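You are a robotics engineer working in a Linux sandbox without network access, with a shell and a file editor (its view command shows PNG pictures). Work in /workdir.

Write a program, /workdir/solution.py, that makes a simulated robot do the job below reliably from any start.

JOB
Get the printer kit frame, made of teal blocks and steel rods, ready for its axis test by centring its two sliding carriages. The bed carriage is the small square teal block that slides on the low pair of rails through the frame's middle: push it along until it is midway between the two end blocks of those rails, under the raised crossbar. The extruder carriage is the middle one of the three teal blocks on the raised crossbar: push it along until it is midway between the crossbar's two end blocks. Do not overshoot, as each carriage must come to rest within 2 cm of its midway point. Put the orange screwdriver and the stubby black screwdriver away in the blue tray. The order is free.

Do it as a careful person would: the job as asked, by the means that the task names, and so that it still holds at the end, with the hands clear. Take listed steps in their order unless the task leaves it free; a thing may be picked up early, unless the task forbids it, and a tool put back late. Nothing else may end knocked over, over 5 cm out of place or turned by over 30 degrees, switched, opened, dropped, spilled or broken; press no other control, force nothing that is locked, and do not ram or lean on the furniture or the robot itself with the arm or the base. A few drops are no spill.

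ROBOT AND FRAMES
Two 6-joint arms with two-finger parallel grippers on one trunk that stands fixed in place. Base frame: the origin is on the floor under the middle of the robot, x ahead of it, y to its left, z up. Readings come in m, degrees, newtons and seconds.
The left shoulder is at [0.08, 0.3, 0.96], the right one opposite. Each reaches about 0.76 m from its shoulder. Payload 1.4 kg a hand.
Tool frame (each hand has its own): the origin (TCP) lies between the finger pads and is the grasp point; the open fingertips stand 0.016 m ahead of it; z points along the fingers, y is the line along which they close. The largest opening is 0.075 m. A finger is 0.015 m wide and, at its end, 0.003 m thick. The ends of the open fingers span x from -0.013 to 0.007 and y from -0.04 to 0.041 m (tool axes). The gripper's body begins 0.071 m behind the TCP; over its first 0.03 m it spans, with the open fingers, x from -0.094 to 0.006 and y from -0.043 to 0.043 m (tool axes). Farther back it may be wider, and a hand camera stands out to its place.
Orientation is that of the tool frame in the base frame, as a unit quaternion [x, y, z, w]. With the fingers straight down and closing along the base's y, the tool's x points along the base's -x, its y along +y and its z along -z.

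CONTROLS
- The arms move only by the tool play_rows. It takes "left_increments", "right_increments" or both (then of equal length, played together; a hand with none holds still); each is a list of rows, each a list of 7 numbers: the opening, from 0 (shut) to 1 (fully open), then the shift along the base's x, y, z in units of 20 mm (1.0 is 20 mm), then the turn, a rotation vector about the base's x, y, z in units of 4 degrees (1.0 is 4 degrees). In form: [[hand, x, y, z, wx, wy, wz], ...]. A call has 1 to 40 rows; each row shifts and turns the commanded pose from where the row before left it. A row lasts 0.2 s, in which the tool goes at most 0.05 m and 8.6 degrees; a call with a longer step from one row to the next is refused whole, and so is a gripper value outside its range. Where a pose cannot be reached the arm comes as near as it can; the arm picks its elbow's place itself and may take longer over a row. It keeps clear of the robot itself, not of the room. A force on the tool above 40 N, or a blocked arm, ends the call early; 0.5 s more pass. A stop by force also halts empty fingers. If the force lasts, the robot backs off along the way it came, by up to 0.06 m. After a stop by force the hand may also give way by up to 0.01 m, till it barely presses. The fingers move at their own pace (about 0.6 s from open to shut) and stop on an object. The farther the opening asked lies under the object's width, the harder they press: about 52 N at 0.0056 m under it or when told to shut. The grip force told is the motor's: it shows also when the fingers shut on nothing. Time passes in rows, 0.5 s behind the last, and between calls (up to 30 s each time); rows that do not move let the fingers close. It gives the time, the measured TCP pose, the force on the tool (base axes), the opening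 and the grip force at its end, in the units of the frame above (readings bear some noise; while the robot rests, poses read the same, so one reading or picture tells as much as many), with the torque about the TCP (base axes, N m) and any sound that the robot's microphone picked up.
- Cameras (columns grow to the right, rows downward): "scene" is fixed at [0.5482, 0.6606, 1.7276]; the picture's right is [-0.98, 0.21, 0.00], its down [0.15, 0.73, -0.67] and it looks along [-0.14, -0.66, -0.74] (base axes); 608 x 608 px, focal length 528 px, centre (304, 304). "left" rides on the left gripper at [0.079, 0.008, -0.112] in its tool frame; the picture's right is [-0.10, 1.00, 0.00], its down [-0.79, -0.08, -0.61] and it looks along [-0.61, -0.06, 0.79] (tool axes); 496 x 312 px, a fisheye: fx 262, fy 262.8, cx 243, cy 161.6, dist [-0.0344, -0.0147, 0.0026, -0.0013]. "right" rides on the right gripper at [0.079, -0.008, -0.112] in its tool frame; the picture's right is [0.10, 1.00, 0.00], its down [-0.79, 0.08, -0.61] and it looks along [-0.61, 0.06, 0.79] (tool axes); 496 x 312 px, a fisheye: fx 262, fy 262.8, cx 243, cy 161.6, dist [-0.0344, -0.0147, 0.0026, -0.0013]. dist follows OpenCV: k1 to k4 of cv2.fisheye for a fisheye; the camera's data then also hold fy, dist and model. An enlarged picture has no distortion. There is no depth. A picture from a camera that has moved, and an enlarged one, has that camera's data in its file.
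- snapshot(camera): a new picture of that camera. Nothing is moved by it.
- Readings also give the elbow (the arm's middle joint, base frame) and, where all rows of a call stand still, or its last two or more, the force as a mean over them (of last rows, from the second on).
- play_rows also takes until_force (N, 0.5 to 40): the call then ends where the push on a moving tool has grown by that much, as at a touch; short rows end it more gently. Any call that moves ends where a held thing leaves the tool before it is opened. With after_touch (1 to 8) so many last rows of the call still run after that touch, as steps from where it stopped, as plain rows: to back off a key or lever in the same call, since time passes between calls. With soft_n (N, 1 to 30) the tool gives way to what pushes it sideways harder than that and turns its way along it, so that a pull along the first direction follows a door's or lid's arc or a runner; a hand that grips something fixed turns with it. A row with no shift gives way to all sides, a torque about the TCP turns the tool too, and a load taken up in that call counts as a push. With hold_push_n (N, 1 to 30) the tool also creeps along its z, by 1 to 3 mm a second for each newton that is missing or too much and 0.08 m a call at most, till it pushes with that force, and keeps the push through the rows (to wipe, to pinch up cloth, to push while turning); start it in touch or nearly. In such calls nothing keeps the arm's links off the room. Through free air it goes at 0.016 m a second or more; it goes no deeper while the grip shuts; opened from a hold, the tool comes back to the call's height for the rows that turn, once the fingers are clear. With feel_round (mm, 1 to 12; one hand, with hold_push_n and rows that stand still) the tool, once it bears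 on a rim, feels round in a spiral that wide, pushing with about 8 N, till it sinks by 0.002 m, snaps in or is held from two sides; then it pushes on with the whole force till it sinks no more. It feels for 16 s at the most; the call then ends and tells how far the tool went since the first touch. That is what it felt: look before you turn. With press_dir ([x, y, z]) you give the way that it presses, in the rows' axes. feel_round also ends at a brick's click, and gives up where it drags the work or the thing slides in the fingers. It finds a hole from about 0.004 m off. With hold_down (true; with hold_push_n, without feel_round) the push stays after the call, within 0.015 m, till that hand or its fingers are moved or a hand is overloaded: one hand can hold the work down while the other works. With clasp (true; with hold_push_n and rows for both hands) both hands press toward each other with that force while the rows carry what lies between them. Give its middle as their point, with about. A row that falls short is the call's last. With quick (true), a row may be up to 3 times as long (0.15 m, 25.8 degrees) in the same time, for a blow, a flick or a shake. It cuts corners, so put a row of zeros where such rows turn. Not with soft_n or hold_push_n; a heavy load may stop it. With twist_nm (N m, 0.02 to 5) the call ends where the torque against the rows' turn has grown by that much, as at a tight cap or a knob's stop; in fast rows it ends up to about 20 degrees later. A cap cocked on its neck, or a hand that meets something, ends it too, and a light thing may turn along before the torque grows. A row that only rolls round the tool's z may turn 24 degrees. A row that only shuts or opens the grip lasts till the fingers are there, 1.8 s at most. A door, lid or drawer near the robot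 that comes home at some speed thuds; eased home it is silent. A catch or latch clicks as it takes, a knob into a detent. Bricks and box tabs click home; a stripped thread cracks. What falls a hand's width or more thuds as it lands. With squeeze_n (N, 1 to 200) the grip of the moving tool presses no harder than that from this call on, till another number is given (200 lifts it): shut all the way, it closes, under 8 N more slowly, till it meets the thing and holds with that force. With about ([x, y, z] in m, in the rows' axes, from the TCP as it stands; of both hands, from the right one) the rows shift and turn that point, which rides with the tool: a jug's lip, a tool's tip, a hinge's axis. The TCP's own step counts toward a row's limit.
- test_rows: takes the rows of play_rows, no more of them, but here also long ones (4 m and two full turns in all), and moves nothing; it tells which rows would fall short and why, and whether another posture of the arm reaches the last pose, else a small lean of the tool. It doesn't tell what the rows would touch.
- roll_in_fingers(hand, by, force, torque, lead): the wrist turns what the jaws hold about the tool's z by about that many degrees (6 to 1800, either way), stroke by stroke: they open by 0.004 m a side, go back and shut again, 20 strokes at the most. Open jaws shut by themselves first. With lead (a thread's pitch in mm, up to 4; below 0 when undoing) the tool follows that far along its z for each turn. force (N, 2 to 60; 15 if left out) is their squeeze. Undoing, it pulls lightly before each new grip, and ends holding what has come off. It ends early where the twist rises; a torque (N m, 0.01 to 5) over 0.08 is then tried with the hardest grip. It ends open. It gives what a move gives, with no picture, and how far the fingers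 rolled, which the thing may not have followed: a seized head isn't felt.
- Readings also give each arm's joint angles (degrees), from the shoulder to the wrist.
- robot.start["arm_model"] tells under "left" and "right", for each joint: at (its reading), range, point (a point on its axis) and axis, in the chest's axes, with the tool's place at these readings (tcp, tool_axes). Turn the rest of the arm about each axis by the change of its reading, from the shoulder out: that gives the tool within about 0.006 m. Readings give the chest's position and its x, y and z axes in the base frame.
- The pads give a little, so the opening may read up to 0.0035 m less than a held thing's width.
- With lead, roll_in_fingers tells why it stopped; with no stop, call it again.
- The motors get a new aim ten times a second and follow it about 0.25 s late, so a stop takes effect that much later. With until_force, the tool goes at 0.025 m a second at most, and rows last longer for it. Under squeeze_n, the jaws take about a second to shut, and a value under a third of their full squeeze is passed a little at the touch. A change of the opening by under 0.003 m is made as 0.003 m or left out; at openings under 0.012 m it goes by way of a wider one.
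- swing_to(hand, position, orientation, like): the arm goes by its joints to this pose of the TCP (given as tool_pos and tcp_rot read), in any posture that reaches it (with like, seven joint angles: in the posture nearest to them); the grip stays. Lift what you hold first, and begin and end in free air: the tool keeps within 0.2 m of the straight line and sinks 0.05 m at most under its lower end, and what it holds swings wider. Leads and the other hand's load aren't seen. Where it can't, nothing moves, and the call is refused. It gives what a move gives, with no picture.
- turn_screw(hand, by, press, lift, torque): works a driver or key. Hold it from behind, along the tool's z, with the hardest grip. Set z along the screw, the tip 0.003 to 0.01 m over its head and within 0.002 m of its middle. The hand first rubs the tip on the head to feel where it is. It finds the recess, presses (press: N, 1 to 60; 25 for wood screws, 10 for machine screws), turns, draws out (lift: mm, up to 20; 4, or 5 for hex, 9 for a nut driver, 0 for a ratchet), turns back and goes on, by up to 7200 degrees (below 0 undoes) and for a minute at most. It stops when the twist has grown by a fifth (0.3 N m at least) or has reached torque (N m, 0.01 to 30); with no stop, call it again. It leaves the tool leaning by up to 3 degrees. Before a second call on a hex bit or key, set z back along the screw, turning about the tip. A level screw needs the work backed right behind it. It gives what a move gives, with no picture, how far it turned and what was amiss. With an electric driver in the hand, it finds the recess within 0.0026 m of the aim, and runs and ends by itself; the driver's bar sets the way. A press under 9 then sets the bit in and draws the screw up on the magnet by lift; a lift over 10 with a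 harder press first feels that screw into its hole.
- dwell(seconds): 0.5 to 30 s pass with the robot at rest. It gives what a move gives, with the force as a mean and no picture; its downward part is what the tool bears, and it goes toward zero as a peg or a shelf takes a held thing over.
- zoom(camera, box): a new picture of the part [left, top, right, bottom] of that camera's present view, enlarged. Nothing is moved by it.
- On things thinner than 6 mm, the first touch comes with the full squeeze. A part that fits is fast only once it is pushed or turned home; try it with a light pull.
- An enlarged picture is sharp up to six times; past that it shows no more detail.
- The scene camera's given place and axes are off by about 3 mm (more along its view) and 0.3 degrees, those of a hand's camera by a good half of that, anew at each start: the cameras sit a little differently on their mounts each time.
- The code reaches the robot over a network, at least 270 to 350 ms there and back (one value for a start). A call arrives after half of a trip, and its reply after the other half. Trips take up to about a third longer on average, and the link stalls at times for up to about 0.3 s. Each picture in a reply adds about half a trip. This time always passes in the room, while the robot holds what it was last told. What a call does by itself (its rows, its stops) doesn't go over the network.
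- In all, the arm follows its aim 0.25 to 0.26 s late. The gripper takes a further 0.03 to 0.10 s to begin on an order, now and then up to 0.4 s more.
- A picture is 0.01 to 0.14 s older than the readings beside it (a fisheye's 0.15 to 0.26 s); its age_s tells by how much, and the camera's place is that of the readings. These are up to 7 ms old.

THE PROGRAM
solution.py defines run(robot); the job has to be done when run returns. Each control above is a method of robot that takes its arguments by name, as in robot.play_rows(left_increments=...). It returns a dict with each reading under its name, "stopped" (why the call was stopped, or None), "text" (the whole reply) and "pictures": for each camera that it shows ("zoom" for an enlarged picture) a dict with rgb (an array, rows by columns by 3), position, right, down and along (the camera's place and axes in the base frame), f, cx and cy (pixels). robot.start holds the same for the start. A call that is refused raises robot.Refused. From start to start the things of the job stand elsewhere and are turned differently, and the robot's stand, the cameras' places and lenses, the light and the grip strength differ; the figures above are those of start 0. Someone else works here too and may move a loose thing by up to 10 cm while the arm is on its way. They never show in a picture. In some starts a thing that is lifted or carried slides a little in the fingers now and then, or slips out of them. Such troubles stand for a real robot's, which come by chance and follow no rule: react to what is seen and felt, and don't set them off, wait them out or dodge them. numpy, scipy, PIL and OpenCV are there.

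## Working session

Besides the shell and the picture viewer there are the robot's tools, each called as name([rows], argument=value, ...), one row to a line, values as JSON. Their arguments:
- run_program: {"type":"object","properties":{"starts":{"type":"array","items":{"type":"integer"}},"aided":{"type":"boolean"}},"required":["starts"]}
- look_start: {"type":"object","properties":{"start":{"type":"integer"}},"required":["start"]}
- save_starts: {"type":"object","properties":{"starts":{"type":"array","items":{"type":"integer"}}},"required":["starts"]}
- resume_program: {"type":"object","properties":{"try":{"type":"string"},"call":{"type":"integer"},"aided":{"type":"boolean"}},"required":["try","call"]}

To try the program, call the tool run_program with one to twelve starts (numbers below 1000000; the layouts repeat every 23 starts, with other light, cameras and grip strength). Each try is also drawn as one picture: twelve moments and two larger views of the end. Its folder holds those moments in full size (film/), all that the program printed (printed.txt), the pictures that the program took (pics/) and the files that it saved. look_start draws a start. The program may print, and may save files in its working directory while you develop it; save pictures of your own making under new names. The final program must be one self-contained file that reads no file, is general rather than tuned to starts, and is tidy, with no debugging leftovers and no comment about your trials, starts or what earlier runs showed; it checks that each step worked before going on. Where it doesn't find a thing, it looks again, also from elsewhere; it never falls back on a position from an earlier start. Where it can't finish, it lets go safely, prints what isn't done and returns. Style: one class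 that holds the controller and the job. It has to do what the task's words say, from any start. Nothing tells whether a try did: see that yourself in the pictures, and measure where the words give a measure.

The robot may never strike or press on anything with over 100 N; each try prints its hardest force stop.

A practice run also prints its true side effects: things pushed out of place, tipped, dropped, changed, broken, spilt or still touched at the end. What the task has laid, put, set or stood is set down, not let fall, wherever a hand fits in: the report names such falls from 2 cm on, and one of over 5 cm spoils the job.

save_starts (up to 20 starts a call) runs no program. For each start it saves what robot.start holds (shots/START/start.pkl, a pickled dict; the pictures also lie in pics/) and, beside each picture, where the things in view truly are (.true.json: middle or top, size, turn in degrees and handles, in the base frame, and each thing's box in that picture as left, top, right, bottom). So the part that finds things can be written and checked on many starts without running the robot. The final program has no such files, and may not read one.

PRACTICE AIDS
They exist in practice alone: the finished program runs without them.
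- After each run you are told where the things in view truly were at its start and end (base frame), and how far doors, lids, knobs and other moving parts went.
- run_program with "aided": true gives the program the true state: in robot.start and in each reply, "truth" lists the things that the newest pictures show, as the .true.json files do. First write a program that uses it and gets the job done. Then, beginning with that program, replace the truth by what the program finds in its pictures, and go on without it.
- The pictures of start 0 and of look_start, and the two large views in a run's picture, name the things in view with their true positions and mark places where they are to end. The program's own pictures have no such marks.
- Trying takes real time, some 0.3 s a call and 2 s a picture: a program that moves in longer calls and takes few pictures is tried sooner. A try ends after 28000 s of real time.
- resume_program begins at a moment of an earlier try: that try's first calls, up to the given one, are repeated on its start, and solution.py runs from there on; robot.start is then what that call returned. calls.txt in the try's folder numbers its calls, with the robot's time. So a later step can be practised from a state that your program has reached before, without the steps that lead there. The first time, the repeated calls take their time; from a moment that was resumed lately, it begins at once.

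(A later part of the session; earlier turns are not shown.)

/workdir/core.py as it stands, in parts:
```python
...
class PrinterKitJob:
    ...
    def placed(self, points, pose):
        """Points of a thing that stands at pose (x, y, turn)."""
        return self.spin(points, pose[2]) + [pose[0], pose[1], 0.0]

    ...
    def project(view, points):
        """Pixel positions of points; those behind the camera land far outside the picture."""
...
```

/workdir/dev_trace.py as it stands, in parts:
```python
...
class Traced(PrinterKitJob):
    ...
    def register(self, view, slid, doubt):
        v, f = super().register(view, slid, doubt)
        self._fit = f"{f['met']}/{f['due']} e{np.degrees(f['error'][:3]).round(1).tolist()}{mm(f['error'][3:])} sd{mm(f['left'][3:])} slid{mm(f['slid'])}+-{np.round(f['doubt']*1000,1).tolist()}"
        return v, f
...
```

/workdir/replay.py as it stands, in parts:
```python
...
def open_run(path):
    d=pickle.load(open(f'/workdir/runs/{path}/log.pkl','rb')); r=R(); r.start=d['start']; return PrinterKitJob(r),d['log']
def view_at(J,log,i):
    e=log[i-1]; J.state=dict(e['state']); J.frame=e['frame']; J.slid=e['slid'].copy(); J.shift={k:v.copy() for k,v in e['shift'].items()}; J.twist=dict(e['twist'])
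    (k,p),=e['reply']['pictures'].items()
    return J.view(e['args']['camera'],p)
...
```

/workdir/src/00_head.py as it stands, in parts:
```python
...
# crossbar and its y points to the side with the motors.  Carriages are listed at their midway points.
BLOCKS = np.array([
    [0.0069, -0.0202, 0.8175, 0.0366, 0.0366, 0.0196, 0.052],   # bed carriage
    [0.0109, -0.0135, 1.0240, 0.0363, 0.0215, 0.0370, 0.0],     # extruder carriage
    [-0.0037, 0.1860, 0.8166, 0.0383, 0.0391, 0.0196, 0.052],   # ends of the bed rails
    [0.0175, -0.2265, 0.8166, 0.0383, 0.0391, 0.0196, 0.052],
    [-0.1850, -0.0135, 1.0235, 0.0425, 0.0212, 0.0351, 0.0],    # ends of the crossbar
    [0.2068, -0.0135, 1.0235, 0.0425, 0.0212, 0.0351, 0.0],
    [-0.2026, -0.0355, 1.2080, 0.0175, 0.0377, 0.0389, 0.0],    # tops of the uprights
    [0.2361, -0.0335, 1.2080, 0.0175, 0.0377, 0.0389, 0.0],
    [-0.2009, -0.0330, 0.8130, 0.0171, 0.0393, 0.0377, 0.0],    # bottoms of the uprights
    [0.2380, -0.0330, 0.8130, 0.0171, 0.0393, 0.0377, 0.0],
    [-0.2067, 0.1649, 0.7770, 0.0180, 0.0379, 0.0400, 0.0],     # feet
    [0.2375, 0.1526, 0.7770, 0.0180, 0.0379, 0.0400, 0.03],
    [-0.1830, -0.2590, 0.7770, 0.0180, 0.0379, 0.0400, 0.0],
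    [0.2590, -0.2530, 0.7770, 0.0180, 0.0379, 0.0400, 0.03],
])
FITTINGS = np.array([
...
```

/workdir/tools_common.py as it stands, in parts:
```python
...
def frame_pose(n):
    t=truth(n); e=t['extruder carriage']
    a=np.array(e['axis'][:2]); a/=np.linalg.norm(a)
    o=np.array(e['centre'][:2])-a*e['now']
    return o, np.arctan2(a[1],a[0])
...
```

```bash
cd /workdir && cat src/50_things.py src/55_search.py
```

```text
    # ---------------------------------------------------------------- finding the screwdrivers and the tray

    def plan_view(self, view, colours, height, spot, reach, cell):
        """Colour maps of a level square round spot as seen from above, nan where hidden, and the square's corner."""
        count = 4 * int(reach / cell / 2)
        corner = spot[:2] - cell * count / 2
        coarse = corner + cell * (4 * np.indices((count // 4,) * 2).reshape(2, -1).T + 1.5)
        seen = self.in_sight(view, np.c_[coarse, np.full(len(coarse), height)], self.frame_boxes())
        seen = seen.reshape(count // 4, -1).repeat(4, 0).repeat(4, 1)
        return {colour: np.where(seen, self.top_view(view, view[colour], height, corner, seen.shape, cell), np.nan)
                for colour in colours}, corner

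    def silhouette(self, tool, slant):
        """A screwdriver's handle as it falls on the level of its axis, with the grip point in the picture's middle.

        slant is the sideways run of the line of sight for each unit of its drop, in the screwdriver's own axes.
        """
        along = np.arange(0, tool["handle"], 0.001)
        round_it = np.linspace(0, 2 * np.pi, 24, endpoint=False)
        discs = np.outer(np.sin(round_it), slant) + np.outer(np.cos(round_it), (0, 1))
        mask = np.zeros(PATCH[::-1], np.uint8)
        for station, radius in zip(along - tool["hold"], np.interp(along, *tool["profile"].T)):
            corners = (radius * discs + (station, 0)) / PATCH_CELL + np.array(PATCH) // 2
            cv2.fillConvexPoly(mask, np.round(16 * corners).astype(np.int32), 1, shift=4)
        return mask

    def tool_probes(self, tool, slant):
        """Points on a handle's outline with their normals, points within it and points round it."""
        mask = self.silhouette(tool, slant)
        depth = ndimage.distance_transform_edt(mask) - ndimage.distance_transform_edt(1 - mask)
        slope = np.stack(np.gradient(ndimage.gaussian_filter(depth, 3))[::-1], -1)
        places = (np.stack(np.indices(mask.shape)[::-1], -1) - np.array(PATCH) // 2) * PATCH_CELL
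        depth *= PATCH_CELL

        def some(values, chosen, count):
            return values[chosen][np.random.default_rng(0).permutation(chosen.sum())[:count]]

        rim = depth == PATCH_CELL
        return (some(places, rim, 90), -self.unit(some(slope, rim, 90)), some(places, depth > 0.002, 90),
                some(places, (depth < -0.003) & (depth > -0.012), 90))

    def find_tool(self, view, tool, spot, reach=0.15, floor=TABLE):
        """The pose within reach of spot at which a screwdriver best fits the view, and how well (0 to 1)."""
        cell, height = 0.001, floor + self.radius(tool)
        maps, corner = self.plan_view(view, [tool["colour"], "teal", "blue"], height, spot, reach + 0.06, cell)
        image = maps[tool["colour"]]
        slope = np.stack(np.gradient(image, cell), -1)
        slope /= np.hypot(np.linalg.norm(slope, axis=-1, keepdims=True), 25)

        def scores(poses, probes):
            def at(values, points):
                spun = self.spin(np.c_[points, points[:, 0]], poses[:, 2:])[..., :2]
                cells = ((poses[:, None, :2] + spun - corner) / cell + 0.5).astype(int).clip(0, len(image) - 1)
                return values[cells[..., 0], cells[..., 1]]

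            rim, normals, within, around = probes
            facing = -(at(slope, rim) * self.spin(np.c_[normals, normals[:, 0]], poses[:, 2:])[..., :2]).sum(-1)
            seen = np.isfinite(facing).mean(1)
            edge = np.nansum(facing * np.abs(facing), 1) / len(rim) / (0.25 + 0.75 * seen)
            (inner, inner_spread), (outer, outer_spread) = (self.mean_and_spread(at(image, points)) for points in (within, around))
            even = (inner - outer) / np.sqrt((inner - outer) ** 2 + 2 * (inner_spread + outer_spread) + 0.02)
            tint = self.mean_and_spread(at(maps["teal"] + maps["blue"], within))[0]
            return np.clip(edge, 0, 1) * np.clip(even, 0, 1) * np.clip(1.2 - tint, 0, 1)

        def probes_at(pose):
            slant = np.r_[pose[:2] - view["eye"][:2], 0] / (view["eye"][2] - height)
            return self.tool_probes(tool, self.spin(slant, -pose[2])[:2])

        steps = np.arange(-reach, reach, 0.003)
        places = spot[:2] + np.array(list(itertools.product(steps, steps)))
        stands_out = np.nan_to_num(image - ndimage.grey_opening(np.nan_to_num(image, nan=-9), 45)) > 0.25
        places = places[ndimage.maximum_filter(stands_out, 7)[tuple(((places - corner) / cell).astype(int).T)]]
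        if not len(places):
            return None, 0.0
        guesses = []
        for angle in np.radians(np.arange(0, 360, 12)):
            poses = np.c_[places, np.full(len(places), angle)]
            merits = scores(poses, [points[:40] for points in probes_at(np.r_[spot[:2], angle])])
            guesses.append((merits.max(), *poses[merits.argmax()]))
        stencil = np.array(list(itertools.product(range(-2, 3), repeat=3))) * [0.001, 0.001, 0.04]
        fits = []
        for _, *pose in sorted(guesses)[-8:]:
            for size in (1.5, 1.0, 0.5):
                poses = pose + size * stencil
                merits = scores(poses, probes_at(np.array(pose)))
                pose = poses[merits.argmax()]
            fits.append((pose, merits.max()))
        return max(fits, key=lambda fit: fit[1])

    @staticmethod
    def mean_and_spread(values):
        """The mean and variance of each row's known values."""
        count = np.maximum(np.isfinite(values).sum(1), 1)
        mean = np.nansum(values, 1) / count
        return mean, np.nansum((values - mean[:, None]) ** 2, 1) / count

    @staticmethod
    def tray_box(pose):
        return np.r_[pose[:2], TABLE + TRAY[2], TRAY, pose[2]][None]

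    def find_tray(self, view, spot, reach=0.15):
        """The tray's pose within reach of spot, how well its outline fits (0 to 1) and the camera's error."""
        cell = 0.004
        maps, corner = self.plan_view(view, ["blue"], TABLE + TRAY[2], spot, reach + 0.1, cell)
        blue = np.nan_to_num(maps["blue"] - 0.4)
        x, y = cell * (np.indices((51, 51)) - 25)
        guesses = []
        for angle in np.radians(np.arange(0, 180, 10)):
            beyond = (np.abs(self.spin(np.stack([x, y, x], -1), -angle)[..., :2]) - TRAY[:2] - 0.004).max(-1)
            match = cv2.filter2D(blue, -1, (beyond < 0) - 1.0 * (np.abs(beyond - 0.008) < 0.008), borderType=cv2.BORDER_CONSTANT)
            guesses.append((match.max(), *(corner + cell * np.array(np.unravel_index(match.argmax(), match.shape))), angle))
        best = None, 0.0, np.zeros(6)
        for quarter in (0, np.pi / 2):
            guess = np.array(max(guesses)[1:]) + [0, 0, quarter]
            unknowns, _, met, due = self.fit_boxes(
                view, "blue", lambda change: np.vstack([self.tray_box(guess + change[:3]), self.frame_boxes()]),
                1, [0.03, 0.03, 0.3], (0.02, 0.014, 0.01, 0.006, 0.004, 0.003))
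            merit = met / (0.75 * due + 0.25 * 70)
            if merit > best[1]:
                best = guess + unknowns[:3], merit, unknowns[3:]
        return best

    # ---------------------------------------------------------------- searching the table

    def find(self, view, name, spot, reach):
        """The pose at which the named thing best fits a view near spot, and how well."""
        if name == TRAY_NAME:
            return self.find_tray(view, spot, reach)[:2]
        return self.find_tool(view, SCREWDRIVERS[name], spot, reach)

    def table_cells(self, name):
        """Points of the table within reach, and how likely the named thing is to lie at each."""
        cells = np.array(list(itertools.product(np.arange(0.17, 0.75, 0.02), np.arange(-0.7, 0.71, 0.02), [TABLE + 0.01])))
        cells = cells[np.min([np.linalg.norm((cells - arm["base"])[:, :2], axis=1) for arm in self.arms.values()], axis=0) < 0.66]
        gap = self.box_distance(cells, self.frame_boxes()[2:len(BLOCKS)])
        inside = (np.abs(self.spin(cells - np.r_[self.frame[:2], 0], -self.frame[2])[:, :2]) < 0.2).all(1)
        chance = np.exp(-gap / 0.12) * (gap > 0.01) * np.where(inside, 0.2, 1.0)
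        if name in self.last_seen:
            chance = 0.03 * chance + self.bump(cells, self.last_seen[name], 0.08)
        return cells, chance

    @staticmethod
    def bump(cells, spot, width):
        return np.exp(-((cells[:, :2] - spot[:2]) ** 2).sum(1) / (2 * width ** 2))

    @staticmethod
    def likeliest_square(cells, chance, reach):
        """The middle of the square of cells with the greatest chance, and which cells lie in it."""
        within = (np.abs(cells[:, None, :2] - cells[:, :2]) < reach).all(2)
        best = (within @ chance).argmax()
        return cells[best], within[best]

    def vantage(self, cells, chance, sides, least_dip):
        """The arm and joints from which a hand camera sees the likeliest cells, and those cells."""
        boxes, options, count = self.frame_boxes(), [], 3000
        for side in sides:
            axes = Rotation.from_euler("ZYZ", self.random.uniform((0, 90 + least_dip, 0), (360, 180, 360), (count, 3)), degrees=True).as_matrix()
            eyes = cells[self.random.choice(len(cells), count, p=chance / chance.sum())]
            eyes = eyes - self.random.uniform(0.21, 0.3, (count, 1)) * (axes @ HAND_GAZE)
            joints, slack = self.reach(side, eyes - axes @ HAND_EYE, axes)
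            able = np.flatnonzero(slack > 0.2)
            for pick in able[self.clearance(side, joints[able]) > 0.04][:120]:
                sight = (cells - eyes[pick]) @ axes[pick]
                seen = (self.unit(sight * [1, 0.45, 1]) @ HAND_GAZE > 0.965) & (np.linalg.norm(sight, axis=1) < 0.33)
                seen[seen] = self.ray_entry(eyes[pick], cells[seen], boxes).min(1) > 1
                options.append((chance[seen].sum(), side, joints[pick], seen))
        if not options:
            raise Unfinished("no place to look from")
        return max(options, key=lambda option: option[0])[1:]

    def search(self, name, sides=SIDES):
        """Find a thing on the table: in enlarged scene pictures first, then through the hand cameras."""
        cells, chance = self.table_cells(name)
        whole, best = self.snapshot("scene"), (None, 0.0)
        in_scene = self.in_sight(whole, cells, self.frame_boxes())
        for look in range(12):
            if look < 4:
                spot, square = self.likeliest_square(cells, chance * in_scene, 0.12)
                view, seen = self.zoom(cells[square], 0.05), square & in_scene
            else:
                side, joints, seen = self.vantage(cells, chance, sides, 55)
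                self.park(self.other(side))
                self.travel(side, joints)
                view, (spot, square) = self.sight_frame(side), self.likeliest_square(cells, chance * seen, 0.12)
            pose, merit = self.find(view, name, spot, 0.14)
            if merit > SURE:
                self.last_seen[name] = pose
                return pose
            chance[seen & square] *= 0.1
            if merit > 0.3 and look < 4:
                chance += merit * self.bump(cells, pose, 0.03)
                in_scene &= ~square
        raise Unfinished(f"the {name} was not found")
```

```bash
cd /workdir && cat src/60_push.py src/70_tools.py src/80_job.py src/99_tail.py; cat build.sh dev_log.py dev_trace.py short.sh
```

```text
    # ---------------------------------------------------------------- pushing a carriage

    def pushing_tcp(self, carriage, back, axes):
        """For each set of tool axes, the TCP at which the shut fingers touch the centred carriage from side back."""
        middle = self.placed(BLOCKS[carriage["index"], :3] + carriage["part"], self.frame)
        part = np.r_[middle, carriage["size"], BLOCKS[carriage["index"], 6] + self.frame[2]][None]
        fingers = self.hand_balls(0.0)[:FINGER_BALLS]
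        aim = middle + self.spin(carriage["aim"], self.frame[2]) - axes @ carriage["touch"]
        balls = aim[:, None] + fingers[:, :3] @ axes.transpose(0, 2, 1)
        leads = np.arange(0.02, 0.08, 0.001)
        gaps = (self.box_distance(balls + leads[:, None, None, None] * back, part) - 0.85 * fingers[:, 3]).min(2)
        return aim + leads[(gaps < 0).sum(0).clip(0, len(leads) - 1), None] * back

    def plan_push(self, carriage):
        """The roomiest way to push a carriage to its midway point."""
        index, way = carriage["index"], self.slid[carriage["index"]]
        back = self.spin(np.sign(way) * carriage["axis"], self.frame[2])
        turns = np.array(list(itertools.product(range(0, 360, 4), carriage["dips"], range(0, 360, 15))), float)
        options = Rotation.from_euler("ZYZ", turns + [0, 90, 0], degrees=True).as_matrix()
        if carriage["with_tips"]:
            square = options[:, :, 2] @ -back + 0.4
        else:
            square = options[:, :, 0] @ -back - np.abs(options[:, 2, 0])
        options, square = options[square > 0.45], square[square > 0.45]
        centred = self.pushing_tcp(carriage, back, options)
        away = self.unit(UP * carriage["with_tips"] - options[:, :, 2])
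        stations = [(centred + (abs(way) + 0.012) * back + 0.07 * away, way), (centred + (abs(way) + 0.012) * back, way),
                    (centred + abs(way) / 2 * back, way / 2), (centred, 0.0)]
        plans = []
        for side in SIDES:
            joints, slack = zip(*[self.reach(side, tcp, options) for tcp, _ in stations])
            able = np.flatnonzero(np.min(slack, axis=0) > 0)
            if not len(able):
                continue
            fingers, body = [], []
            for q, (_, at) in zip(joints, stations):
                boxes = self.frame_boxes(slid=np.where(np.arange(2) == index, at, self.slid))
                body.append(self.clearance(side, q[able], 0.0, boxes=boxes, skip=FINGER_BALLS))
                fingers.append(self.clearance(side, q[able], 0.0, boxes=np.delete(boxes, carriage["rides"][0], axis=0),
                                              skip=FINGERTIP_BALLS * carriage["with_tips"]))
            fingers, body, slack = np.min(fingers, axis=0), np.min(body, axis=0), np.min(slack, axis=0)[able]
            merit = (np.minimum(fingers, 0.02) + np.minimum(body, 0.04) + 0.04 * np.minimum(slack, 0.3)
                     + 0.06 * np.minimum(square[able], 0.95) - 0.002 * np.abs(joints[1][able, 4:]).sum(1))
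            best = np.where(np.minimum(fingers, body) > 0.006, merit, -np.inf).argmax()
            if min(fingers[best], body[best]) > 0.006:
                pick = able[best]
                plans.append(dict(side=side, axes=options[pick], centred=centred[pick], away=away[pick], back=back,
                                  joints=joints[0][pick], merit=merit[best], dbg=(fingers[best], body[best], slack[best], square[pick])))
        if not plans:
            raise Unfinished("neither hand can get behind it")
        return max(plans, key=lambda plan: plan["merit"])

    def push(self, carriage):
        """Push a carriage to its midway point with the shut fingers, in shrinking steps, and draw back."""
        plan, index = self.plan_push(carriage), carriage["index"]
        side, centred, back, axes = plan["side"], plan["centred"], plan["back"], plan["axes"]
        sense, way = np.sign(self.slid[index]), abs(self.slid[index])
        self.park(self.other(side))
        self.set_grip(side, 0.0)
        self.travel(side, plan["joints"])
        for away in (0.035, 0.0):
            self.sight_frame(side)
            self.settle(side, centred + (way + 0.012) * back + away * plan["away"], axes)
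        try:
            for _ in range(8):
                self.sight_frame(side)
                left = (self.pose(side)[0] - centred) @ back
                if left < 0.002 or self.glide(side, centred + max(0.3 * left - 0.005, left - 0.04, 0) * back, axes, 0.03):
                    break
                self.slid[index] = sense * min(way, (self.pose(side)[0] - centred) @ back)
        finally:
            behind = self.pose(side)[0] + 0.015 * back
            self.settle(side, behind, axes, 2)
            self.settle(side, behind + 0.07 * plan["away"], axes, 2)

    def measure(self, carriage):
        """Measure a carriage's way from its midway point: with the scene camera, or else with a hand's."""
        self.park(*SIDES)
        boxes = self.frame_boxes()[[carriage["index"], *carriage["ends"]]]
        view = self.zoom(boxes[:, :3], 0.06)
        corners = self.on_boxes(boxes, np.zeros(8, int), np.array(list(itertools.product((-1, 1), repeat=3))) * (boxes[0, 3:6] + 0.006))
        for _ in range(4):
            if self.gauge(view, carriage):
                return abs(self.slid[carriage["index"]])
            side, joints, _ = self.vantage(corners, np.ones(8), SIDES, 0)
            self.park(self.other(side))
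            self.travel(side, joints)
            view = self.snapshot(side)
        raise Unfinished("no camera shows where it stands")

    def centre(self, name):
        """Push a carriage until a look shows it at its midway point."""
        carriage = CARRIAGES[name]
        for pushes in itertools.count():
            way = self.measure(carriage)
            if way <= CENTRED:
                return
            if pushes == 3:
                raise Unfinished(f"it rests {way * 100:.1f} cm from its midway point")
            self.push(carriage)

    # ---------------------------------------------------------------- picking and placing

    @staticmethod
    def radius(tool):
        return tool["profile"][:, 1].max()

    def tool_balls(self, tool):
        """Balls that cover a screwdriver, along its own x from the place where it is gripped."""
        along = np.linspace(0.006, tool["profile"][-1, 0] - 0.002, 9)
        return np.c_[along - tool["hold"], np.zeros((9, 2)), np.interp(along, *tool["profile"].T) + 0.001]

    def opening(self, tool, play):
        """The grip at which each finger stands that far off a screwdriver's handle."""
        return 2 * (self.radius(tool) + play) / 0.075

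    def obstacles(self, name):
        """Boxes for the frame, the tray's walls and the screwdrivers that have been seen, but for the named one."""
        boxes = [self.frame_boxes()]
        for other, pose in self.last_seen.items():
            if other == TRAY_NAME:
                parts = [(sign * (TRAY[0] - TRAY_WALL / 2), 0, TRAY[2], TRAY_WALL / 2, *TRAY[1:]) for sign in (-1, 1)]
                parts += [(0, sign * (TRAY[1] - TRAY_WALL / 2), TRAY[2], TRAY[0], TRAY_WALL / 2, TRAY[2]) for sign in (-1, 1)]
            elif other != name:
                tool = SCREWDRIVERS[other]
                radius, length = self.radius(tool), tool["profile"][-1, 0]
                parts = [(half - tool["hold"], 0, radius, half, width, width)
                         for half, width in ((tool["handle"] / 2, radius), (length / 2, 0.003))]
            else:
                continue
            parts = np.array(parts)
            boxes.append(np.c_[self.placed(parts[:, :3], pose) + TABLE * UP, parts[:, 3:], np.full(len(parts), pose[2])])
        return np.vstack(boxes)

    def grasps(self, tool):
        """Tool axes and TCPs in the screwdriver's own axes, the fingertips at the table, and how deep they grip."""
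        turns = np.array(list(itertools.product(range(-20, 21, 4), range(-42, 43, 7), (0, 180))), float)
        axes = Rotation.from_euler("XYZ", turns + [0, 180, 0], degrees=True).as_matrix()
        half = 0.0375 * self.opening(tool, 0.01) + 0.003
        depth = (self.radius(tool) - 0.001 - 0.008 * np.abs(axes[:, 2, 0]) - half * np.abs(axes[:, 2, 1])) / -axes[:, 2, 2]
        held = np.c_[np.full(len(axes), -0.003), np.zeros(len(axes)), 0.016 - depth]
        bite = depth + 0.006 * np.abs(axes[:, 2, 0])
        keep = bite > 0.0035
        return axes[keep], -np.einsum("nij,nj->ni", axes, held)[keep], bite[keep]

    def hand_pose(self, tool, own_tcp, own_axes, pose, floor=TABLE):
        """The TCP and tool axes for holds on a screwdriver that lies at pose (either may be many)."""
        pose = np.transpose(pose)
        middle = np.stack(np.broadcast_arrays(pose[0], pose[1], floor + self.radius(tool)), -1)
        return middle + self.spin(own_tcp, pose[2]), self.turn(UP, pose[2]) @ own_axes

    def rate_descents(self, side, tcps, axes, grip, boxes):
        """For tool poses reached straight from above: the joints up there, the room on the way and the arm's ease."""
        joints, slack = zip(*[self.reach(side, tcps + lift * UP, axes) for lift in (0.0, HOVER / 2, HOVER)])
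        slack, room = np.min(slack, axis=0), np.full(len(tcps), -np.inf)
        able = slack > 0.05
        if able.any():
            room[able] = np.min([self.clearance(side, q[able], grip, boxes=boxes, floor=0.0) for q in joints], axis=0)
        return joints[-1], room, 0.03 * np.minimum(slack, 0.3) - 0.002 * np.abs(joints[0][:, 4:]).sum(1)

    def plan_grasp(self, name):
        """The roomiest way to grip a screwdriver such that the same hand can lay it in the tray."""
        tool, plans = SCREWDRIVERS[name], []
        own_axes, own_tcps, bite = self.grasps(tool)
        tcps, axes = self.hand_pose(tool, own_tcps, own_axes, self.last_seen[name])
        for side in SIDES:
            joints, room, ease = self.rate_descents(side, tcps, axes, self.opening(tool, 0.01), self.obstacles(name))
            merit = np.minimum(room, 0.035) + ease + 2 * np.minimum(bite, 0.008) - 0.03 * axes[:, 2, 2]
            plans += [dict(side=side, own_axes=own_axes[i], own_tcp=own_tcps[i], joints=joints[i], merit=merit[i], dbg=(room[i], bite[i]))
                      for i in np.flatnonzero(room > 0.002)]
        berths = self.berths(name)
        for plan in sorted(plans, key=lambda plan: -plan["merit"]):
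            if self.plan_place(name, plan, berths):
                return plan
        raise Unfinished("neither hand can take it from where it lies to the tray")

    def berths(self, name):
        """Poses in the tray where a screwdriver keeps clear of the walls and the other one, and the room at each."""
        balls, tray = self.tool_balls(SCREWDRIVERS[name]), self.last_seen[TRAY_NAME]
        steps = np.arange(-0.04, 0.041, 0.005)
        poses = np.array(list(itertools.product(steps, steps, np.radians(np.arange(0, 360, 6)))))
        points = self.spin(balls[:, :3], poses[:, 2:]) + poses[:, None] * [1, 1, 0]
        inside = (np.abs(points[..., :2]) < TRAY[:2]).all((1, 2))
        poses, points = poses[inside], self.placed(points[inside], tray) + (TABLE + 0.01) * UP
        room = (self.box_distance(points, self.obstacles(name)[len(BLOCKS) + len(FITTINGS):]) - balls[:, 3]).min(1)
        best = np.argsort(-room)[:600]
        best = best[room[best] > 0.002]
        return np.c_[self.placed(poses[best], tray)[:, :2], poses[best, 2] + tray[2]], room[best]

    def plan_place(self, name, grasp, berths):
        """The best berth for a screwdriver that is held so, with the joints above it; None if there is none."""
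        tool, (poses, room) = SCREWDRIVERS[name], berths
        tcps, axes = self.hand_pose(tool, grasp["own_tcp"], grasp["own_axes"], poses, TABLE + TRAY_WALL + 0.002)
        joints, hand_room, ease = self.rate_descents(grasp["side"], tcps, axes, self.opening(tool, 0.004), self.obstacles(name))
        merit = 2 * np.minimum(room, 0.016) + np.minimum(hand_room, 0.016) + ease
        if not (hand_room > 0.0).any():
            return None
        best = np.where(hand_room > 0.0, merit, -np.inf).argmax()
        return dict(pose=poses[best], tcp=tcps[best], axes=axes[best], joints=joints[best], dbg=(room[best], hand_room[best]))

    def holds(self, side, tool):
        """Whether the shut fingers stand as far apart as a screwdriver's handle keeps them."""
        return 0.9 * self.radius(tool) < self.state[side + "_opening"] < 2 * self.radius(tool) + 0.005

    def spot_tool(self, side, name):
        """Look for a screwdriver where it was last seen, and then a little farther round; whether it is there."""
        view, tool, last = self.sight_frame(side), SCREWDRIVERS[name], self.last_seen[name]
        for reach, needed in ((0.025, LIKELY), (0.14, SURE)):
            pose, merit = self.find_tool(view, tool, last, reach)
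            if merit > needed:
                self.last_seen[name] = pose
                return reach < 0.03 and np.cos(pose[2] - last[2]) > 0.95
        self.search(name)
        return False

    def pick(self, name):
        """Grip a screwdriver by its handle and lift it; the hold, or None if it has to be tried anew."""
        tool, grasp = SCREWDRIVERS[name], self.plan_grasp(name)
        side = grasp["side"]
        self.park(self.other(side))
        self.set_grip(side, self.opening(tool, 0.01))
        self.travel(side, grasp["joints"])
        for lift, rounds in ((HOVER, 2), (0.025, 3), (-0.003, 2)):
            if not self.spot_tool(side, name):
                return None
            tcp, axes = self.hand_pose(tool, grasp["own_tcp"], grasp["own_axes"], self.last_seen[name])
            self.settle(side, tcp + lift * UP, axes, rounds)
        self.set_grip(side, 0.0)
        if not self.holds(side, tool):
            self.set_grip(side, self.opening(tool, 0.01))
        self.glide(side, tcp + HOVER * UP)
        if self.grip[side] or not self.holds(side, tool):
            self.search(name)
            return None
        balls = self.tool_balls(tool)
        self.load[side] = np.c_[(balls[:, :3] - grasp["own_tcp"]) @ grasp["own_axes"], balls[:, 3]]
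        return grasp

    def spot_tray(self, side):
        """Look for the tray below a hand and learn from it where the hand is; whether it stands where it stood."""
        last = self.last_seen[TRAY_NAME]
        pose, merit, error = self.find_tray(self.sight_frame(side), last)
        if merit < LIKELY:
            self.search(TRAY_NAME, [side])
            return False
        self.correct_hand(side, error)
        self.last_seen[TRAY_NAME] = pose
        return np.linalg.norm(pose[:2] - last[:2]) < 0.03

    def release(self, side, tool):
        """Open the fingers a little and lift them off."""
        self.set_grip(side, self.opening(tool, 0.004))
        self.load[side] = np.zeros((0, 4))
        self.glide(side, self.pose(side)[0] + HOVER * UP)

    def place(self, name, grasp):
        """Carry a screwdriver to the tray and lay it down there."""
        tool, side = SCREWDRIVERS[name], grasp["side"]
        for _ in range(5):
            berth = self.plan_place(name, grasp, self.berths(name))
            if berth is None:
                raise Unfinished("the hand that holds it finds no room in the tray")
            self.travel(side, berth["joints"])
            if self.spot_tray(side):
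                break
        else:
            raise Unfinished("the tray could not be made out")
        berth = self.plan_place(name, grasp, self.berths(name)) or berth
        self.settle(side, berth["tcp"] + HOVER * UP, berth["axes"])
        self.settle(side, berth["tcp"] + 0.03 * UP, berth["axes"])
        self.settle(side, berth["tcp"], berth["axes"], 2)
        self.release(side, tool)
        self.last_seen[name] = berth["pose"]

    def put_away(self, name):
        """Put a screwdriver in the tray."""
        for thing in (TRAY_NAME, name):
            self.search(thing)
        for _ in range(6):
            grasp = self.pick(name)
            if grasp:
                self.place(name, grasp)
                self.spot_tool(grasp["side"], name)
                return
        raise Unfinished("it could not be picked up")

    # ---------------------------------------------------------------- the job

    def find_frame(self):
        """Find the printer frame and its carriages."""
        found = self.locate_frame(self.view("scene", self.robot.start["pictures"]["scene"]))
        self.frame, self.slid, self.scene_error = found["frame"], found["slid"], found["error"]

    def run(self):
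        self.find_frame()
        self.park(*SIDES)
        for name in CARRIAGES:
            self.centre(name)
        self.park(*SIDES)
        for name in reversed(SCREWDRIVERS):
            self.put_away(name)
        self.park(*SIDES)


def run(robot):
    PrinterKitJob(robot).run()
#!/bin/bash
# core.py = all parts; solution.py = core + optional dev tail
cd /workdir; cat src/[0-8]*.py > core.py
if [ -n "$1" ]; then cat core.py "$@" > solution.py; else cat core.py src/99_tail.py > solution.py; fi


# ---- development only
import pickle, time
np.set_printoptions(suppress=True, precision=4, linewidth=170)
LOG = []
class Logged:
    def __init__(self, robot, job):
        self._r = robot; self.start = robot.start; self.Refused = robot.Refused; self.job = job
    def __getattr__(self, name):
        f = getattr(self._r, name)
        def call(**k):
            r = f(**k)
            j = self.job[0]
            LOG.append(dict(call=name, args=k, reply=r, state=dict(j.state), frame=j.frame, slid=j.slid.copy(),
                            shift={s: v.copy() for s, v in j.shift.items()}, twist={s: v.copy() for s, v in j.twist.items()}))
            if r.get("stopped"): print("   STOP", len(LOG), r["stopped"])
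            return r
        return call
def make(robot, cls):
    box = []; j = cls(Logged(robot, box)); box.append(j); return j
def dump(robot):
    pickle.dump(dict(start=robot.start, log=LOG), open("log.pkl", "wb"))
import traceback
TRACE = []
def note(*a):
    TRACE.append(f"{len(LOG):3d} " + " ".join(str(x) for x in a))
def mm(x): return np.round(np.asarray(x) * 1000).astype(int).tolist()
def fpose(p): return None if p is None else mm(p[:2]) + [int(round(np.degrees(p[2]))) % 360]
class Traced(PrinterKitJob):
    def hs(self, s):
        return f"sh{mm(self.shift[s])} tw{np.degrees(Rotation.from_matrix(self.twist[s]).as_rotvec()).round(1).tolist()}"
    def register(self, view, slid, doubt):
        v, f = super().register(view, slid, doubt)
        self._fit = f"{f['met']}/{f['due']} e{np.degrees(f['error'][:3]).round(1).tolist()}{mm(f['error'][3:])} sd{mm(f['left'][3:])} slid{mm(f['slid'])}+-{np.round(f['doubt']*1000,1).tolist()}"
        return v, f
    def sight_frame(self, side):
        r = super().sight_frame(side); note("sight", side[0], self._fit, self.hs(side)); return r
    def gauge(self, view, carriage):
        b = mm(self.slid); r = super().gauge(view, carriage); note("gauge", view["name"][0], carriage["index"], r, b, "->", mm(self.slid), self._fit); return r
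    def find_tool(self, view, tool, spot, reach=0.15, **k):
        p, m = super().find_tool(view, tool, spot, reach, **k); LOG[-1].setdefault("finds", []).append((tool["colour"], spot, reach, p, m, {x: view[x] for x in ("eye", "axes", "arms")}))
        note("tool", view["name"][0], tool["colour"], mm(spot[:2]), reach, fpose(p), round(float(m), 2)); return p, m
    def find_tray(self, view, spot, *a):
        r = super().find_tray(view, spot, *a); note("tray", view["name"][0], mm(spot[:2]), fpose(r[0]), round(float(r[1]), 2), np.degrees(r[2][:3]).round(1).tolist(), mm(r[2][3:])); return r
    def glide(self, side, tcp, axes=None, *a, **k):
        p0 = self.pose(side)[0]; r = super().glide(side, tcp, axes, *a, **k)
        note("  glide", side[0], mm(tcp - p0), "off", mm(self.pose(side)[0] - tcp), "z", mm(self.pose(side)[0][2]), "F", np.round(self.state[side + "_ft_force"]).astype(int).tolist(), r or ""); return r
    def travel(self, side, goal, *a, **k):
        r = super().travel(side, goal, *a, **k); note("travel", side[0], mm(self.pose(side)[0]), "t", round(self.state["clock"])); return r
    def set_grip(self, side, grip):
        super().set_grip(side, grip); note("grip", side[0], round(grip, 2), mm(self.state[side + "_opening"]), self.state[side + "_grip_force"])
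    def plan_push(self, c):
        p = super().plan_push(c); note("PUSH", c["index"], p["side"], np.round(p.get("dbg", 0), 3)); return p
    def plan_grasp(self, name):
        p = super().plan_grasp(name); note("GRASP", name, p["side"], p["own_axes"][:, 2].round(2), p["own_axes"][0, 0].round(1), mm(p.get("dbg", 0))); return p
def run(robot):
    J = make(robot, Traced)
    try:
        J.run()
    except Exception:
        note(traceback.format_exc()); print(traceback.format_exc()[-600:])
    finally:
        note("END", J.state["clock"], {k: fpose(p) for k, p in J.last_seen.items()}, mm(J.slid))
        open("trace.txt", "w").write("\n".join(TRACE) + "\n"); dump(robot)
#!/bin/bash
sed -E 's/ e\[[^]]*\]\[[^]]*\]//; s/, /,/g; s/ slid\[[^]]*\]\+-\[[^]]*\] sh/ sh/' runs/$1/trace.txt | cut -c1-150
```

View /workdir/start0/pics/000_scene.png

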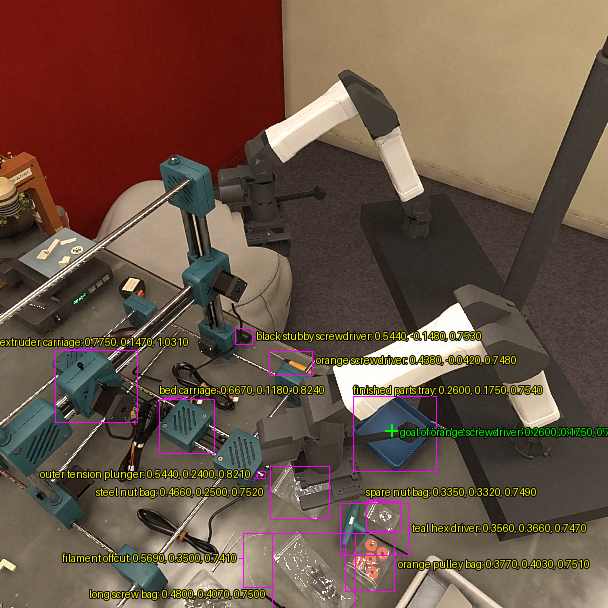

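```bash
cd /workdir && cat show.py replay.py tools_common.py t_push.py t_things.py vis.py refit.py; cat /tmp/p.py; ls runs; ls runs/007_start11 runs/007_start11/pics | head -50
```

```text
from replay import *
import sys
run=sys.argv[1]; J,log=open_run(run); ims=[]
J.scene_error=J.locate_frame(J.view('scene',J.robot.start['pictures']['scene']))['error'] if any(log[int(a)-1]['args']['camera']=='scene' for a in sys.argv[2:]) else np.zeros(6)
for a in sys.argv[2:]:
    i=int(a); v=view_at(J,log,i); v2,fit=J.register(v,J.slid,.012); im=overlay(J,v2,fit['slid'])
    for col,spot,reach,p,m,vv in log[i-1].get('finds',[]):
        if p is not None:
            q=J.project(dict(v,**vv),J.placed(np.array([[-.02,0,.75],[.05,0,.75]]),p)).astype(int); cv2.arrowedLine(im,tuple(q[0].tolist()),tuple(q[1].tolist()),(0,255,0),1); cv2.putText(im,f'{m:.2f}',tuple(q[1].tolist()),0,.45,(0,255,0),1)
    cv2.putText(im,f"{i} {fit['met']}/{fit['due']}",(2,14),0,.5,(0,255,255),1); ims.append(im)
sheet(ims,3 if len(ims)!=4 else 2,h=340)
import sys,time
from tools_common import *
from core import *
np.set_printoptions(suppress=True,precision=3,linewidth=170)
class R: pass
def open_run(path):
    d=pickle.load(open(f'/workdir/runs/{path}/log.pkl','rb')); r=R(); r.start=d['start']; return PrinterKitJob(r),d['log']
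def view_at(J,log,i):
    e=log[i-1]; J.state=dict(e['state']); J.frame=e['frame']; J.slid=e['slid'].copy(); J.shift={k:v.copy() for k,v in e['shift'].items()}; J.twist=dict(e['twist'])
    (k,p),=e['reply']['pictures'].items()
    return J.view(e['args']['camera'],p)
def bgr(v,g=.75): return np.ascontiguousarray((255*(v['rgb'][...,::-1]/255)**g).astype(np.uint8))
def dots(im,q,c=(0,0,255),r=1):
    for u in q:
        if np.abs(u).max()<5000: cv2.circle(im,(int(u[0]),int(u[1])),r,c,-1)
def overlay(J,v,slid=None):
    im=bgr(v); b=J.frame_boxes(slid=slid); o,p,n=J.box_outline(b[:14],v['eye']); P=J.on_boxes(b,o,p); k=J.in_sight(v,J.on_boxes(b,o,p+.003*n),b)
    dots(im,J.project(v,P[k])); return im
def sheet(ims,cols,path='/tmp/a.png',h=312):
    ims=[cv2.resize(i,(int(i.shape[1]*h/i.shape[0]),h),interpolation=cv2.INTER_AREA) for i in ims]
    rows=[np.hstack(ims[i:i+cols]) for i in range(0,len(ims),cols)]; w=max(r.shape[1] for r in rows)
    cv2.imwrite(path,np.vstack([np.pad(r,((0,0),(0,w-r.shape[1]),(0,0))) for r in rows]))
import pickle, json, numpy as np, cv2
def load(n): return pickle.load(open(f'/workdir/shots/{n}/start.pkl','rb'))
def truth(n):
    d={}
    for c in ('scene','left','right'):
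        for t in json.load(open(f'/workdir/shots/{n}/pics/000_{c}.true.json'))['things']:
            d.setdefault(t['name'],t)
    return d
def frame_pose(n):
    t=truth(n); e=t['extruder carriage']
    a=np.array(e['axis'][:2]); a/=np.linalg.norm(a)
    o=np.array(e['centre'][:2])-a*e['now']
    return o, np.arctan2(a[1],a[0])
def toB(P,pose):
    o,y=pose; c,s=np.cos(y),np.sin(y); P=np.asarray(P,float)
    return np.stack([o[0]+c*P[...,0]-s*P[...,1],o[1]+s*P[...,0]+c*P[...,1],P[...,2]],-1)
def toF(P,pose):
    o,y=pose; c,s=np.cos(y),np.sin(y); P=np.asarray(P,float); dx=P[...,0]-o[0]; dy=P[...,1]-o[1]
    return np.stack([c*dx+s*dy,-s*dx+c*dy,P[...,2]],-1)
def proj(p,P):
    d=np.asarray(P)-p['position']; z=d@p['along']
    return np.stack([p['cx']+p['f']*(d@p['right'])/z,p['cy']+p['f']*(d@p['down'])/z],-1)
def ray(p,uv):
    d=p['along']+p['right']*(uv[0]-p['cx'])/p['f']+p['down']*(uv[1]-p['cy'])/p['f']
    return d/np.linalg.norm(d)
import sys,time
from tools_common import *
from core import *
np.set_printoptions(suppress=True,precision=3,linewidth=170)
class R: pass
def job(n):
    r=R(); r.start=load(n); J=PrinterKitJob(r); o,y=frame_pose(n); J.frame=np.r_[o,y]; J.slid=np.array([.075,.089]); return J
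if __name__=='__main__':
  for n in range(23):
    J=job(n)
    print(n,J.frame,[ (J.state[s+'_tool_pos'],J.clearance(s,J.joints(s)).round(3).tolist()) for s in SIDES])
from replay import *
from t_push import job
def true_pose(n,name):
    P=frame_pose(n); tool=SCREWDRIVERS[name]; v=(-.045 if 'black' in name else .105)+tool['profile'][-1,0]/2-tool['hold']
    return np.r_[toB([-.272,v,0],P)[:2],P[1]-np.pi/2]
def err(p,t):
    if p is None: return None
    d=PrinterKitJob.spin(np.r_[p[:2]-t[:2],0],-t[2]); return (np.r_[d[:2]*1000,np.degrees((p[2]-t[2]+np.pi)%(2*np.pi)-np.pi)]).round().astype(int).tolist()
if __name__=='__main__':
    for n in (16,17,22):
        J=job(n); v=J.view('scene',pickle.load(open(f'big{n}.pkl','rb')))
        for name,tool in SCREWDRIVERS.items():
            t=true_pose(n,name); out=[]
            for off in ([0,0],[.25,0],[.25,.3],[.25,-.3],[0,.3],[0,-.3],[.25,.6]):
                t0=time.time(); p,s=J.find_tool(v,tool,t[:2]+J.spin(off+[0],J.frame[2])[:2]); out.append((round(s,2),err(p,t) if not out else ''))
            print(n,name[:6],out,round(time.time()-t0,2))
        tr=truth(n)['finished parts tray']; t=np.r_[tr['centre'][:2],np.radians(tr['yaw'])]
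        p,s,e=J.find_tray(v,t+.05); print('  tray',err(p,t),round(s,2))
    for run,n in (('005_start12',12),('005_start17',17)):
        J,log=open_run(run)
        for i in (3,8,5,10):
            v,fit=J.register(view_at(J,log,i))
            for name,tool in SCREWDRIVERS.items():
                t=true_pose(n,name); p,s=J.find_tool(v,tool,t); print(n,i,name[:6],round(s,2),err(p,t))
from t_things import *
def patch(J,v,tool,p,label='',floor=TABLE):
    h=floor+J.radius(tool); c=.0005
    a,b=np.meshgrid(np.arange(-.055,.105,c),np.arange(-.04,.04,c))
    P=J.placed(np.stack([a,b,a*0+h],-1),p); q=J.project(v,P).astype(np.float32)-.5
    im=cv2.remap(bgr(v),q[...,0],q[...,1],cv2.INTER_CUBIC)
    d=J.spin(np.r_[p[:2]-v['eye'][:2],0],-p[2])/(v['eye'][2]-h)
    dots(im,(J.tool_probes(tool,d[:2])[0]+[.055,.04])/c,(0,0,255),1)
    cv2.putText(im,label,(2,12),0,.45,(0,255,255),1); return im
from replay import *
import core, glob, re
from t_push import job
from scipy.sparse import lil_matrix
def collect():
    V=[]
    for n in range(40):
        J=job(n); v=J.view('scene',J.robot.start['pictures']['scene']); V.append(dict(v=v,frame=J.frame,slid=np.array([.075,.089]),free=[0,0],J=J))
    for path in sorted(glob.glob('runs/00[5-9]*/log.pkl')+glob.glob('runs/01*/log.pkl')):
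        run=path.split('/')[1]; n=int(run.split('start')[1])%23; J,log=open_run(run); o,y=frame_pose(n); last=None
        for i,e in enumerate(log,1):
            if e['call'] not in('snapshot','zoom') or (e['call']=='zoom' and e['args']['camera']!='scene'): continue
            v=view_at(J,log,i)
            if last is not None and v['name']!='scene' and np.linalg.norm(v['eye']-last)<.025: continue
            last=v['eye']; J.frame=np.r_[o,y]
            free=[int(abs(J.slid[k]-s)>.012) for k,s in enumerate((.075,.089))]; slid=np.where(free,J.slid,[.075,.089])
            if v['name']=='scene': v['spread']=v['spread']*1
            v2,f=J.register(v,slid,.006)
            if f['good'] and f['met']>40: V.append(dict(v={k:v2[k] for k in v2 if k not in('blue','orange','dark')},frame=J.frame,slid=np.where(free,f['slid'],slid),free=free,J=J))
    return V
V=collect(); print(len(V),sum(x['v']['name']!='scene' for x in V))
B=core.BLOCKS; B0=B.copy(); NB=14*7
for x in V: x['e']=np.zeros(8)
bias=np.zeros(2)
for it,reach in enumerate((.012,.008,.006,.005,.004,.004)):
    H=np.zeros((NB+2,NB+2)); g=np.zeros(NB+2); loc=[]; res=[]
    for x in V:
        J=x['J']; v=x['v']; hand=v['name']!='scene'
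        def boxes(e): return J.frame_boxes(x['frame'],x['slid']+e[:2])
        m=J.nudged(v,x['e'][2:]); b=boxes(x['e']); o,p,nr=J.box_outline(b[:14],m['eye']); P=J.on_boxes(b,o,p+.003*nr)
        k=J.in_sight(m,P,b)&np.isinf(J.ray_entry(m['eye'],P,b[:14])).all(1); o,p,nr=o[k],p[k],nr[k]
        if len(o)<10: loc.append(None); continue
        def draw(e,db=np.zeros(7),push=0):
            bb=boxes(e); bb[:14,:3]+=J.spin(db[:3],x['frame'][2]); bb[:14,6]+=db[6]
            return J.project(J.nudged(v,e[2:]),J.on_boxes(bb,o,p+push*nr+np.sign(nr)*db[3:6]))
        q=draw(x['e']); out=(draw(x['e'],push=.001)-q)*1000; ed,f=J.find_edges(v['teal'],q,out,reach); ac=out/(out**2).sum(1,keepdims=True); mpp=np.linalg.norm(ac,axis=1)
        gap=((ed-q)*ac).sum(1)-bias[int(hand)]*mpp
        A=np.stack([((draw(x['e']+s)-q)*ac).sum(1)/1e-4 for s in np.eye(8)*1e-4],1)
        G=np.zeros((len(o),NB+2)); G[:,NB+hand]=mpp
        for j,s in enumerate(np.eye(7)*1e-4): G[np.arange(len(o)),o*7+j]=((draw(x['e'],s)-q)*ac).sum(1)/1e-4
        sg=np.hypot(.0008,.6*mpp); w=f/(1+(gap/np.maximum(sg,reach/3))**2)**2/sg**2
        sp=np.r_[np.where(x['free'],.01,.0003),v['spread']*(2 if hand else 1)]
        N=A.T@(A*w[:,None])+np.diag(1/sp**2)*4; C=A.T@(G*w[:,None]); r=A.T@(w*gap)-4*x['e']/sp**2; Ni=np.linalg.inv(N)
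        H+=G.T@(G*w[:,None])-C.T@Ni@C; g+=G.T@(w*gap)-C.T@Ni@r; loc.append((Ni,C,r)); res.append((hand,np.median(np.abs(gap[f])) if f.any() else 0,f.mean()))
    pr=np.r_[np.tile([.004]*6+[.02],14),1,1]; d=np.linalg.solve(H+np.diag(1/pr**2),g-np.r_[(B-B0).ravel(),bias]/pr**2)
    B+=d[:NB].reshape(14,7); bias+=d[NB:]
    for x,l in zip(V,loc):
        if l: x['e']+=l[0]@(l[2]-l[1]@d)
    res=np.array(res); print(it,[res[res[:,0]==h,1:].mean(0).round(4) for h in (0,1)],bias)
np.set_printoptions(precision=4); print(B); print(((B-B0)*1000).round(1)); np.save('B.npy',B)
import sys; sys.path.insert(0,'/workdir')
from t_things import *
def setq(J,s,q):
    a=J.arms[s]; J.state[s+'_joint angles']=np.insert(np.degrees(q)*a['signs']+a['zero'],2,0)
def parked(n):
    J=job(n)
    for s,sg in zip(SIDES,(1,-1)): setq(J,s,PARKED*[sg,1,1,1,1,1])
    return J
if __name__=='__main__':
  for n in (0,1,6,2,7,9,21):
    J=parked(n)
    for name,c in CARRIAGES.items():
        t=time.time()
        try: p=J.plan_push(c)
        except Unfinished as e: print(n,name,e); continue
        z=J.spin(p['axes'].T,-J.frame[2]); J.grip[p['side']]=0; t1=time.time(); r=J.route(p['side'],p['joints'])
        print(n,name[:3],p['side'][0],'z',z[2].round(2),'x',z[0].round(1),'q',np.degrees(p['joints']).round(),np.array(p['dbg']),r and len(r),'%.1f %.1f'%(t1-t,time.time()-t1))
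        J.slid[c['index']]=0
  for n in range(23):
    J=parked(n); J.slid[:]=0; tr=truth(n)['finished parts tray']; J.last_seen[TRAY_NAME]=np.r_[tr['centre'][:2],np.radians(tr['yaw'])]; out=[]
    for name in reversed(SCREWDRIVERS):
        J.last_seen[name]=true_pose(n,name); t=time.time()
        try: g=J.plan_grasp(name)
        except Unfinished as e: out.append('FAIL'); continue
        b=J.plan_place(name,g,J.berths(name)); J.last_seen[name]=b['pose']
        out+=[g['side'][0],g['own_axes'][:,2].round(2),(np.r_[g['dbg'],b['dbg']]*1000).round(),round(time.time()-t,1)]
    print(n,*out)
003_start16
003_start17
003_start22
004_start12
005_start12
005_start17
006_start12
006_start21
007_start11
007_start12
007_start16
007_start21
runs/007_start11:
calls.txt
film
film.png
log.pkl
pics
printed.txt
solution.py
trace.txt

runs/007_start11/pics:
000_left.json
000_left.png
000_right.json
000_right.png
000_scene.json
000_scene.png
004_zoom.json
004_zoom.png
009_left.json
009_left.png
011_left.json
011_left.png
013_left.json
013_left.png
016_left.json
016_left.png
018_left.json
018_left.png
021_left.json
021_left.png
029_zoom.json
029_zoom.png
030_zoom.json
030_zoom.png
034_left.json
034_left.png
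038_left.json
038_left.png
042_left.json
042_left.png
045_left.json
045_left.png
047_left.json
047_left.png
050_left.json
050_left.png
052_left.json
052_left.png
054_left.json
```

```bash
cd /workdir && python3 - <<'E'
import re
s=open('src/00_head.py').read()
new='''BLOCKS = np.array([
    [0.0066, -0.0188, 0.8204, 0.0375, 0.0367, 0.0192, 0.053],   # bed carriage
    [0.0103, -0.0119, 1.0279, 0.0376, 0.0230, 0.0369, 0.0],     # extruder carriage
    [-0.0040, 0.1873, 0.8188, 0.0386, 0.0399, 0.0204, 0.052],   # ends of the bed rails
    [0.0174, -0.2249, 0.8205, 0.0361, 0.0430, 0.0176, 0.051],
    [-0.1851, -0.0116, 1.0249, 0.0429, 0.0224, 0.0351, 0.0],    # ends of the crossbar
    [0.2063, -0.0122, 1.0248, 0.0435, 0.0218, 0.0357, 0.0],
    [-0.2026, -0.0349, 1.2099, 0.0187, 0.0382, 0.0390, -0.01],  # tops of the uprights
    [0.2364, -0.0342, 1.2072, 0.0181, 0.0375, 0.0380, 0.0],
    [-0.2013, -0.0323, 0.8131, 0.0182, 0.0381, 0.0398, 0.0],    # bottoms of the uprights
    [0.2380, -0.0356, 0.8152, 0.0183, 0.0380, 0.0390, 0.01],
    [-0.2073, 0.1659, 0.7772, 0.0192, 0.0385, 0.0422, 0.015],   # feet
    [0.2371, 0.1527, 0.7757, 0.0184, 0.0381, 0.0408, 0.037],
    [-0.1784, -0.2510, 0.7750, 0.0187, 0.0381, 0.0400, 0.023],
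    [0.2563, -0.2515, 0.7769, 0.0180, 0.0373, 0.0400, 0.035],
])'''
s=re.sub(r'BLOCKS = np.array\(\[.*?\n\]\)',new,s,count=1,flags=re.S)
open('src/00_head.py','w').write(s)
E
./build.sh dev_log.py dev_trace.py
cat > /tmp/tri.py <<'E'
import sys; sys.path.insert(0,'/workdir')
from replay import *
from scipy.optimize import least_squares
obs=[('007_start11',11,30,dict(c=(239,74),mu=(240,17.5),pz=(182.5,73.5),mz=(295,77.5),pu=(240,114))),
     ('007_start11',11,33,dict(c=(251,107),mu=(258.5,30),pz=(177.5,105),mz=(321.5,109),pu=(245,152.5))),
     ('007_start16',16,38,dict(c=(283,148),mu=(318,92),pz=(205,141.5),mz=(344,147.5)))]
V=[]
for run,n,i,px in obs:
    J,log=open_run(run); v=view_at(J,log,i); o,y=frame_pose(n); J.frame=np.r_[o,y]
    v,f=J.register(v,np.array([J.slid[0],.089]),.002); print(f['met'],f['due'],f['slid'])
    V.append((J,v,px,J.frame.copy()))
def res(p):
    r=[]
    for J,v,px,fr in V:
        for k,u in px.items():
            d=dict(c=(0,0,0),mu=(-1,0,0),pu=(1,0,0),pz=(0,0,1),mz=(0,0,-1))[k]
            P=J.placed(p[:3]+np.array(d)*p[3]+[.089,0,0],fr); r+=list(J.project(v,P)-u)
    return np.array(r)
s=least_squares(res,[.0125,.062,1.023,.027]); print(s.x.round(4),s.fun.round(1))
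E
python3 /tmp/tri.py; python3 show.py 007_start11 30 33 36 39
```

```text
122 142 [-0.004  0.089]
95 127 [-0.004  0.089]
93 123 [-0.008  0.089]
[0.014 0.063 1.02  0.029] [  1.3  -1.4  -5.3   2.5   0.1   5.6   3.8  -8.2   4.5   0.1   1.9  -3.6 -11.4   5.2   0.7   5.8   5.9  -9.6  11.4  -2.1  -1.2  -8.3  -2.6  14.2  -3.8  -2.2   3.9  -6.3]Traceback (most recent call last):
  File "/workdir/show.py", line 4, in <module>
    J.scene_error=J.locate_frame(J.view('scene',J.robot.start['pictures']['scene']))['error'] if any(log[int(a)-1]['args']['camera']=='scene' for a in sys.argv[2:]) else np.zeros(6)
                                                                                                 ~~~^^^^^^^^^^^^^^^^^^^^^^^^^^^^^^^^^^^^^^^^^^^^^^^^^^^^^^^^^^^^^^^^
  File "/workdir/show.py", line 4, in <genexpr>
    J.scene_error=J.locate_frame(J.view('scene',J.robot.start['pictures']['scene']))['error'] if any(log[int(a)-1]['args']['camera']=='scene' for a in sys.argv[2:]) else np.zeros(6)
                                                                                                     ~~~~~~~~~~~~~~~~~~~~~^^^^^^^^^^
KeyError: 'camera'
```

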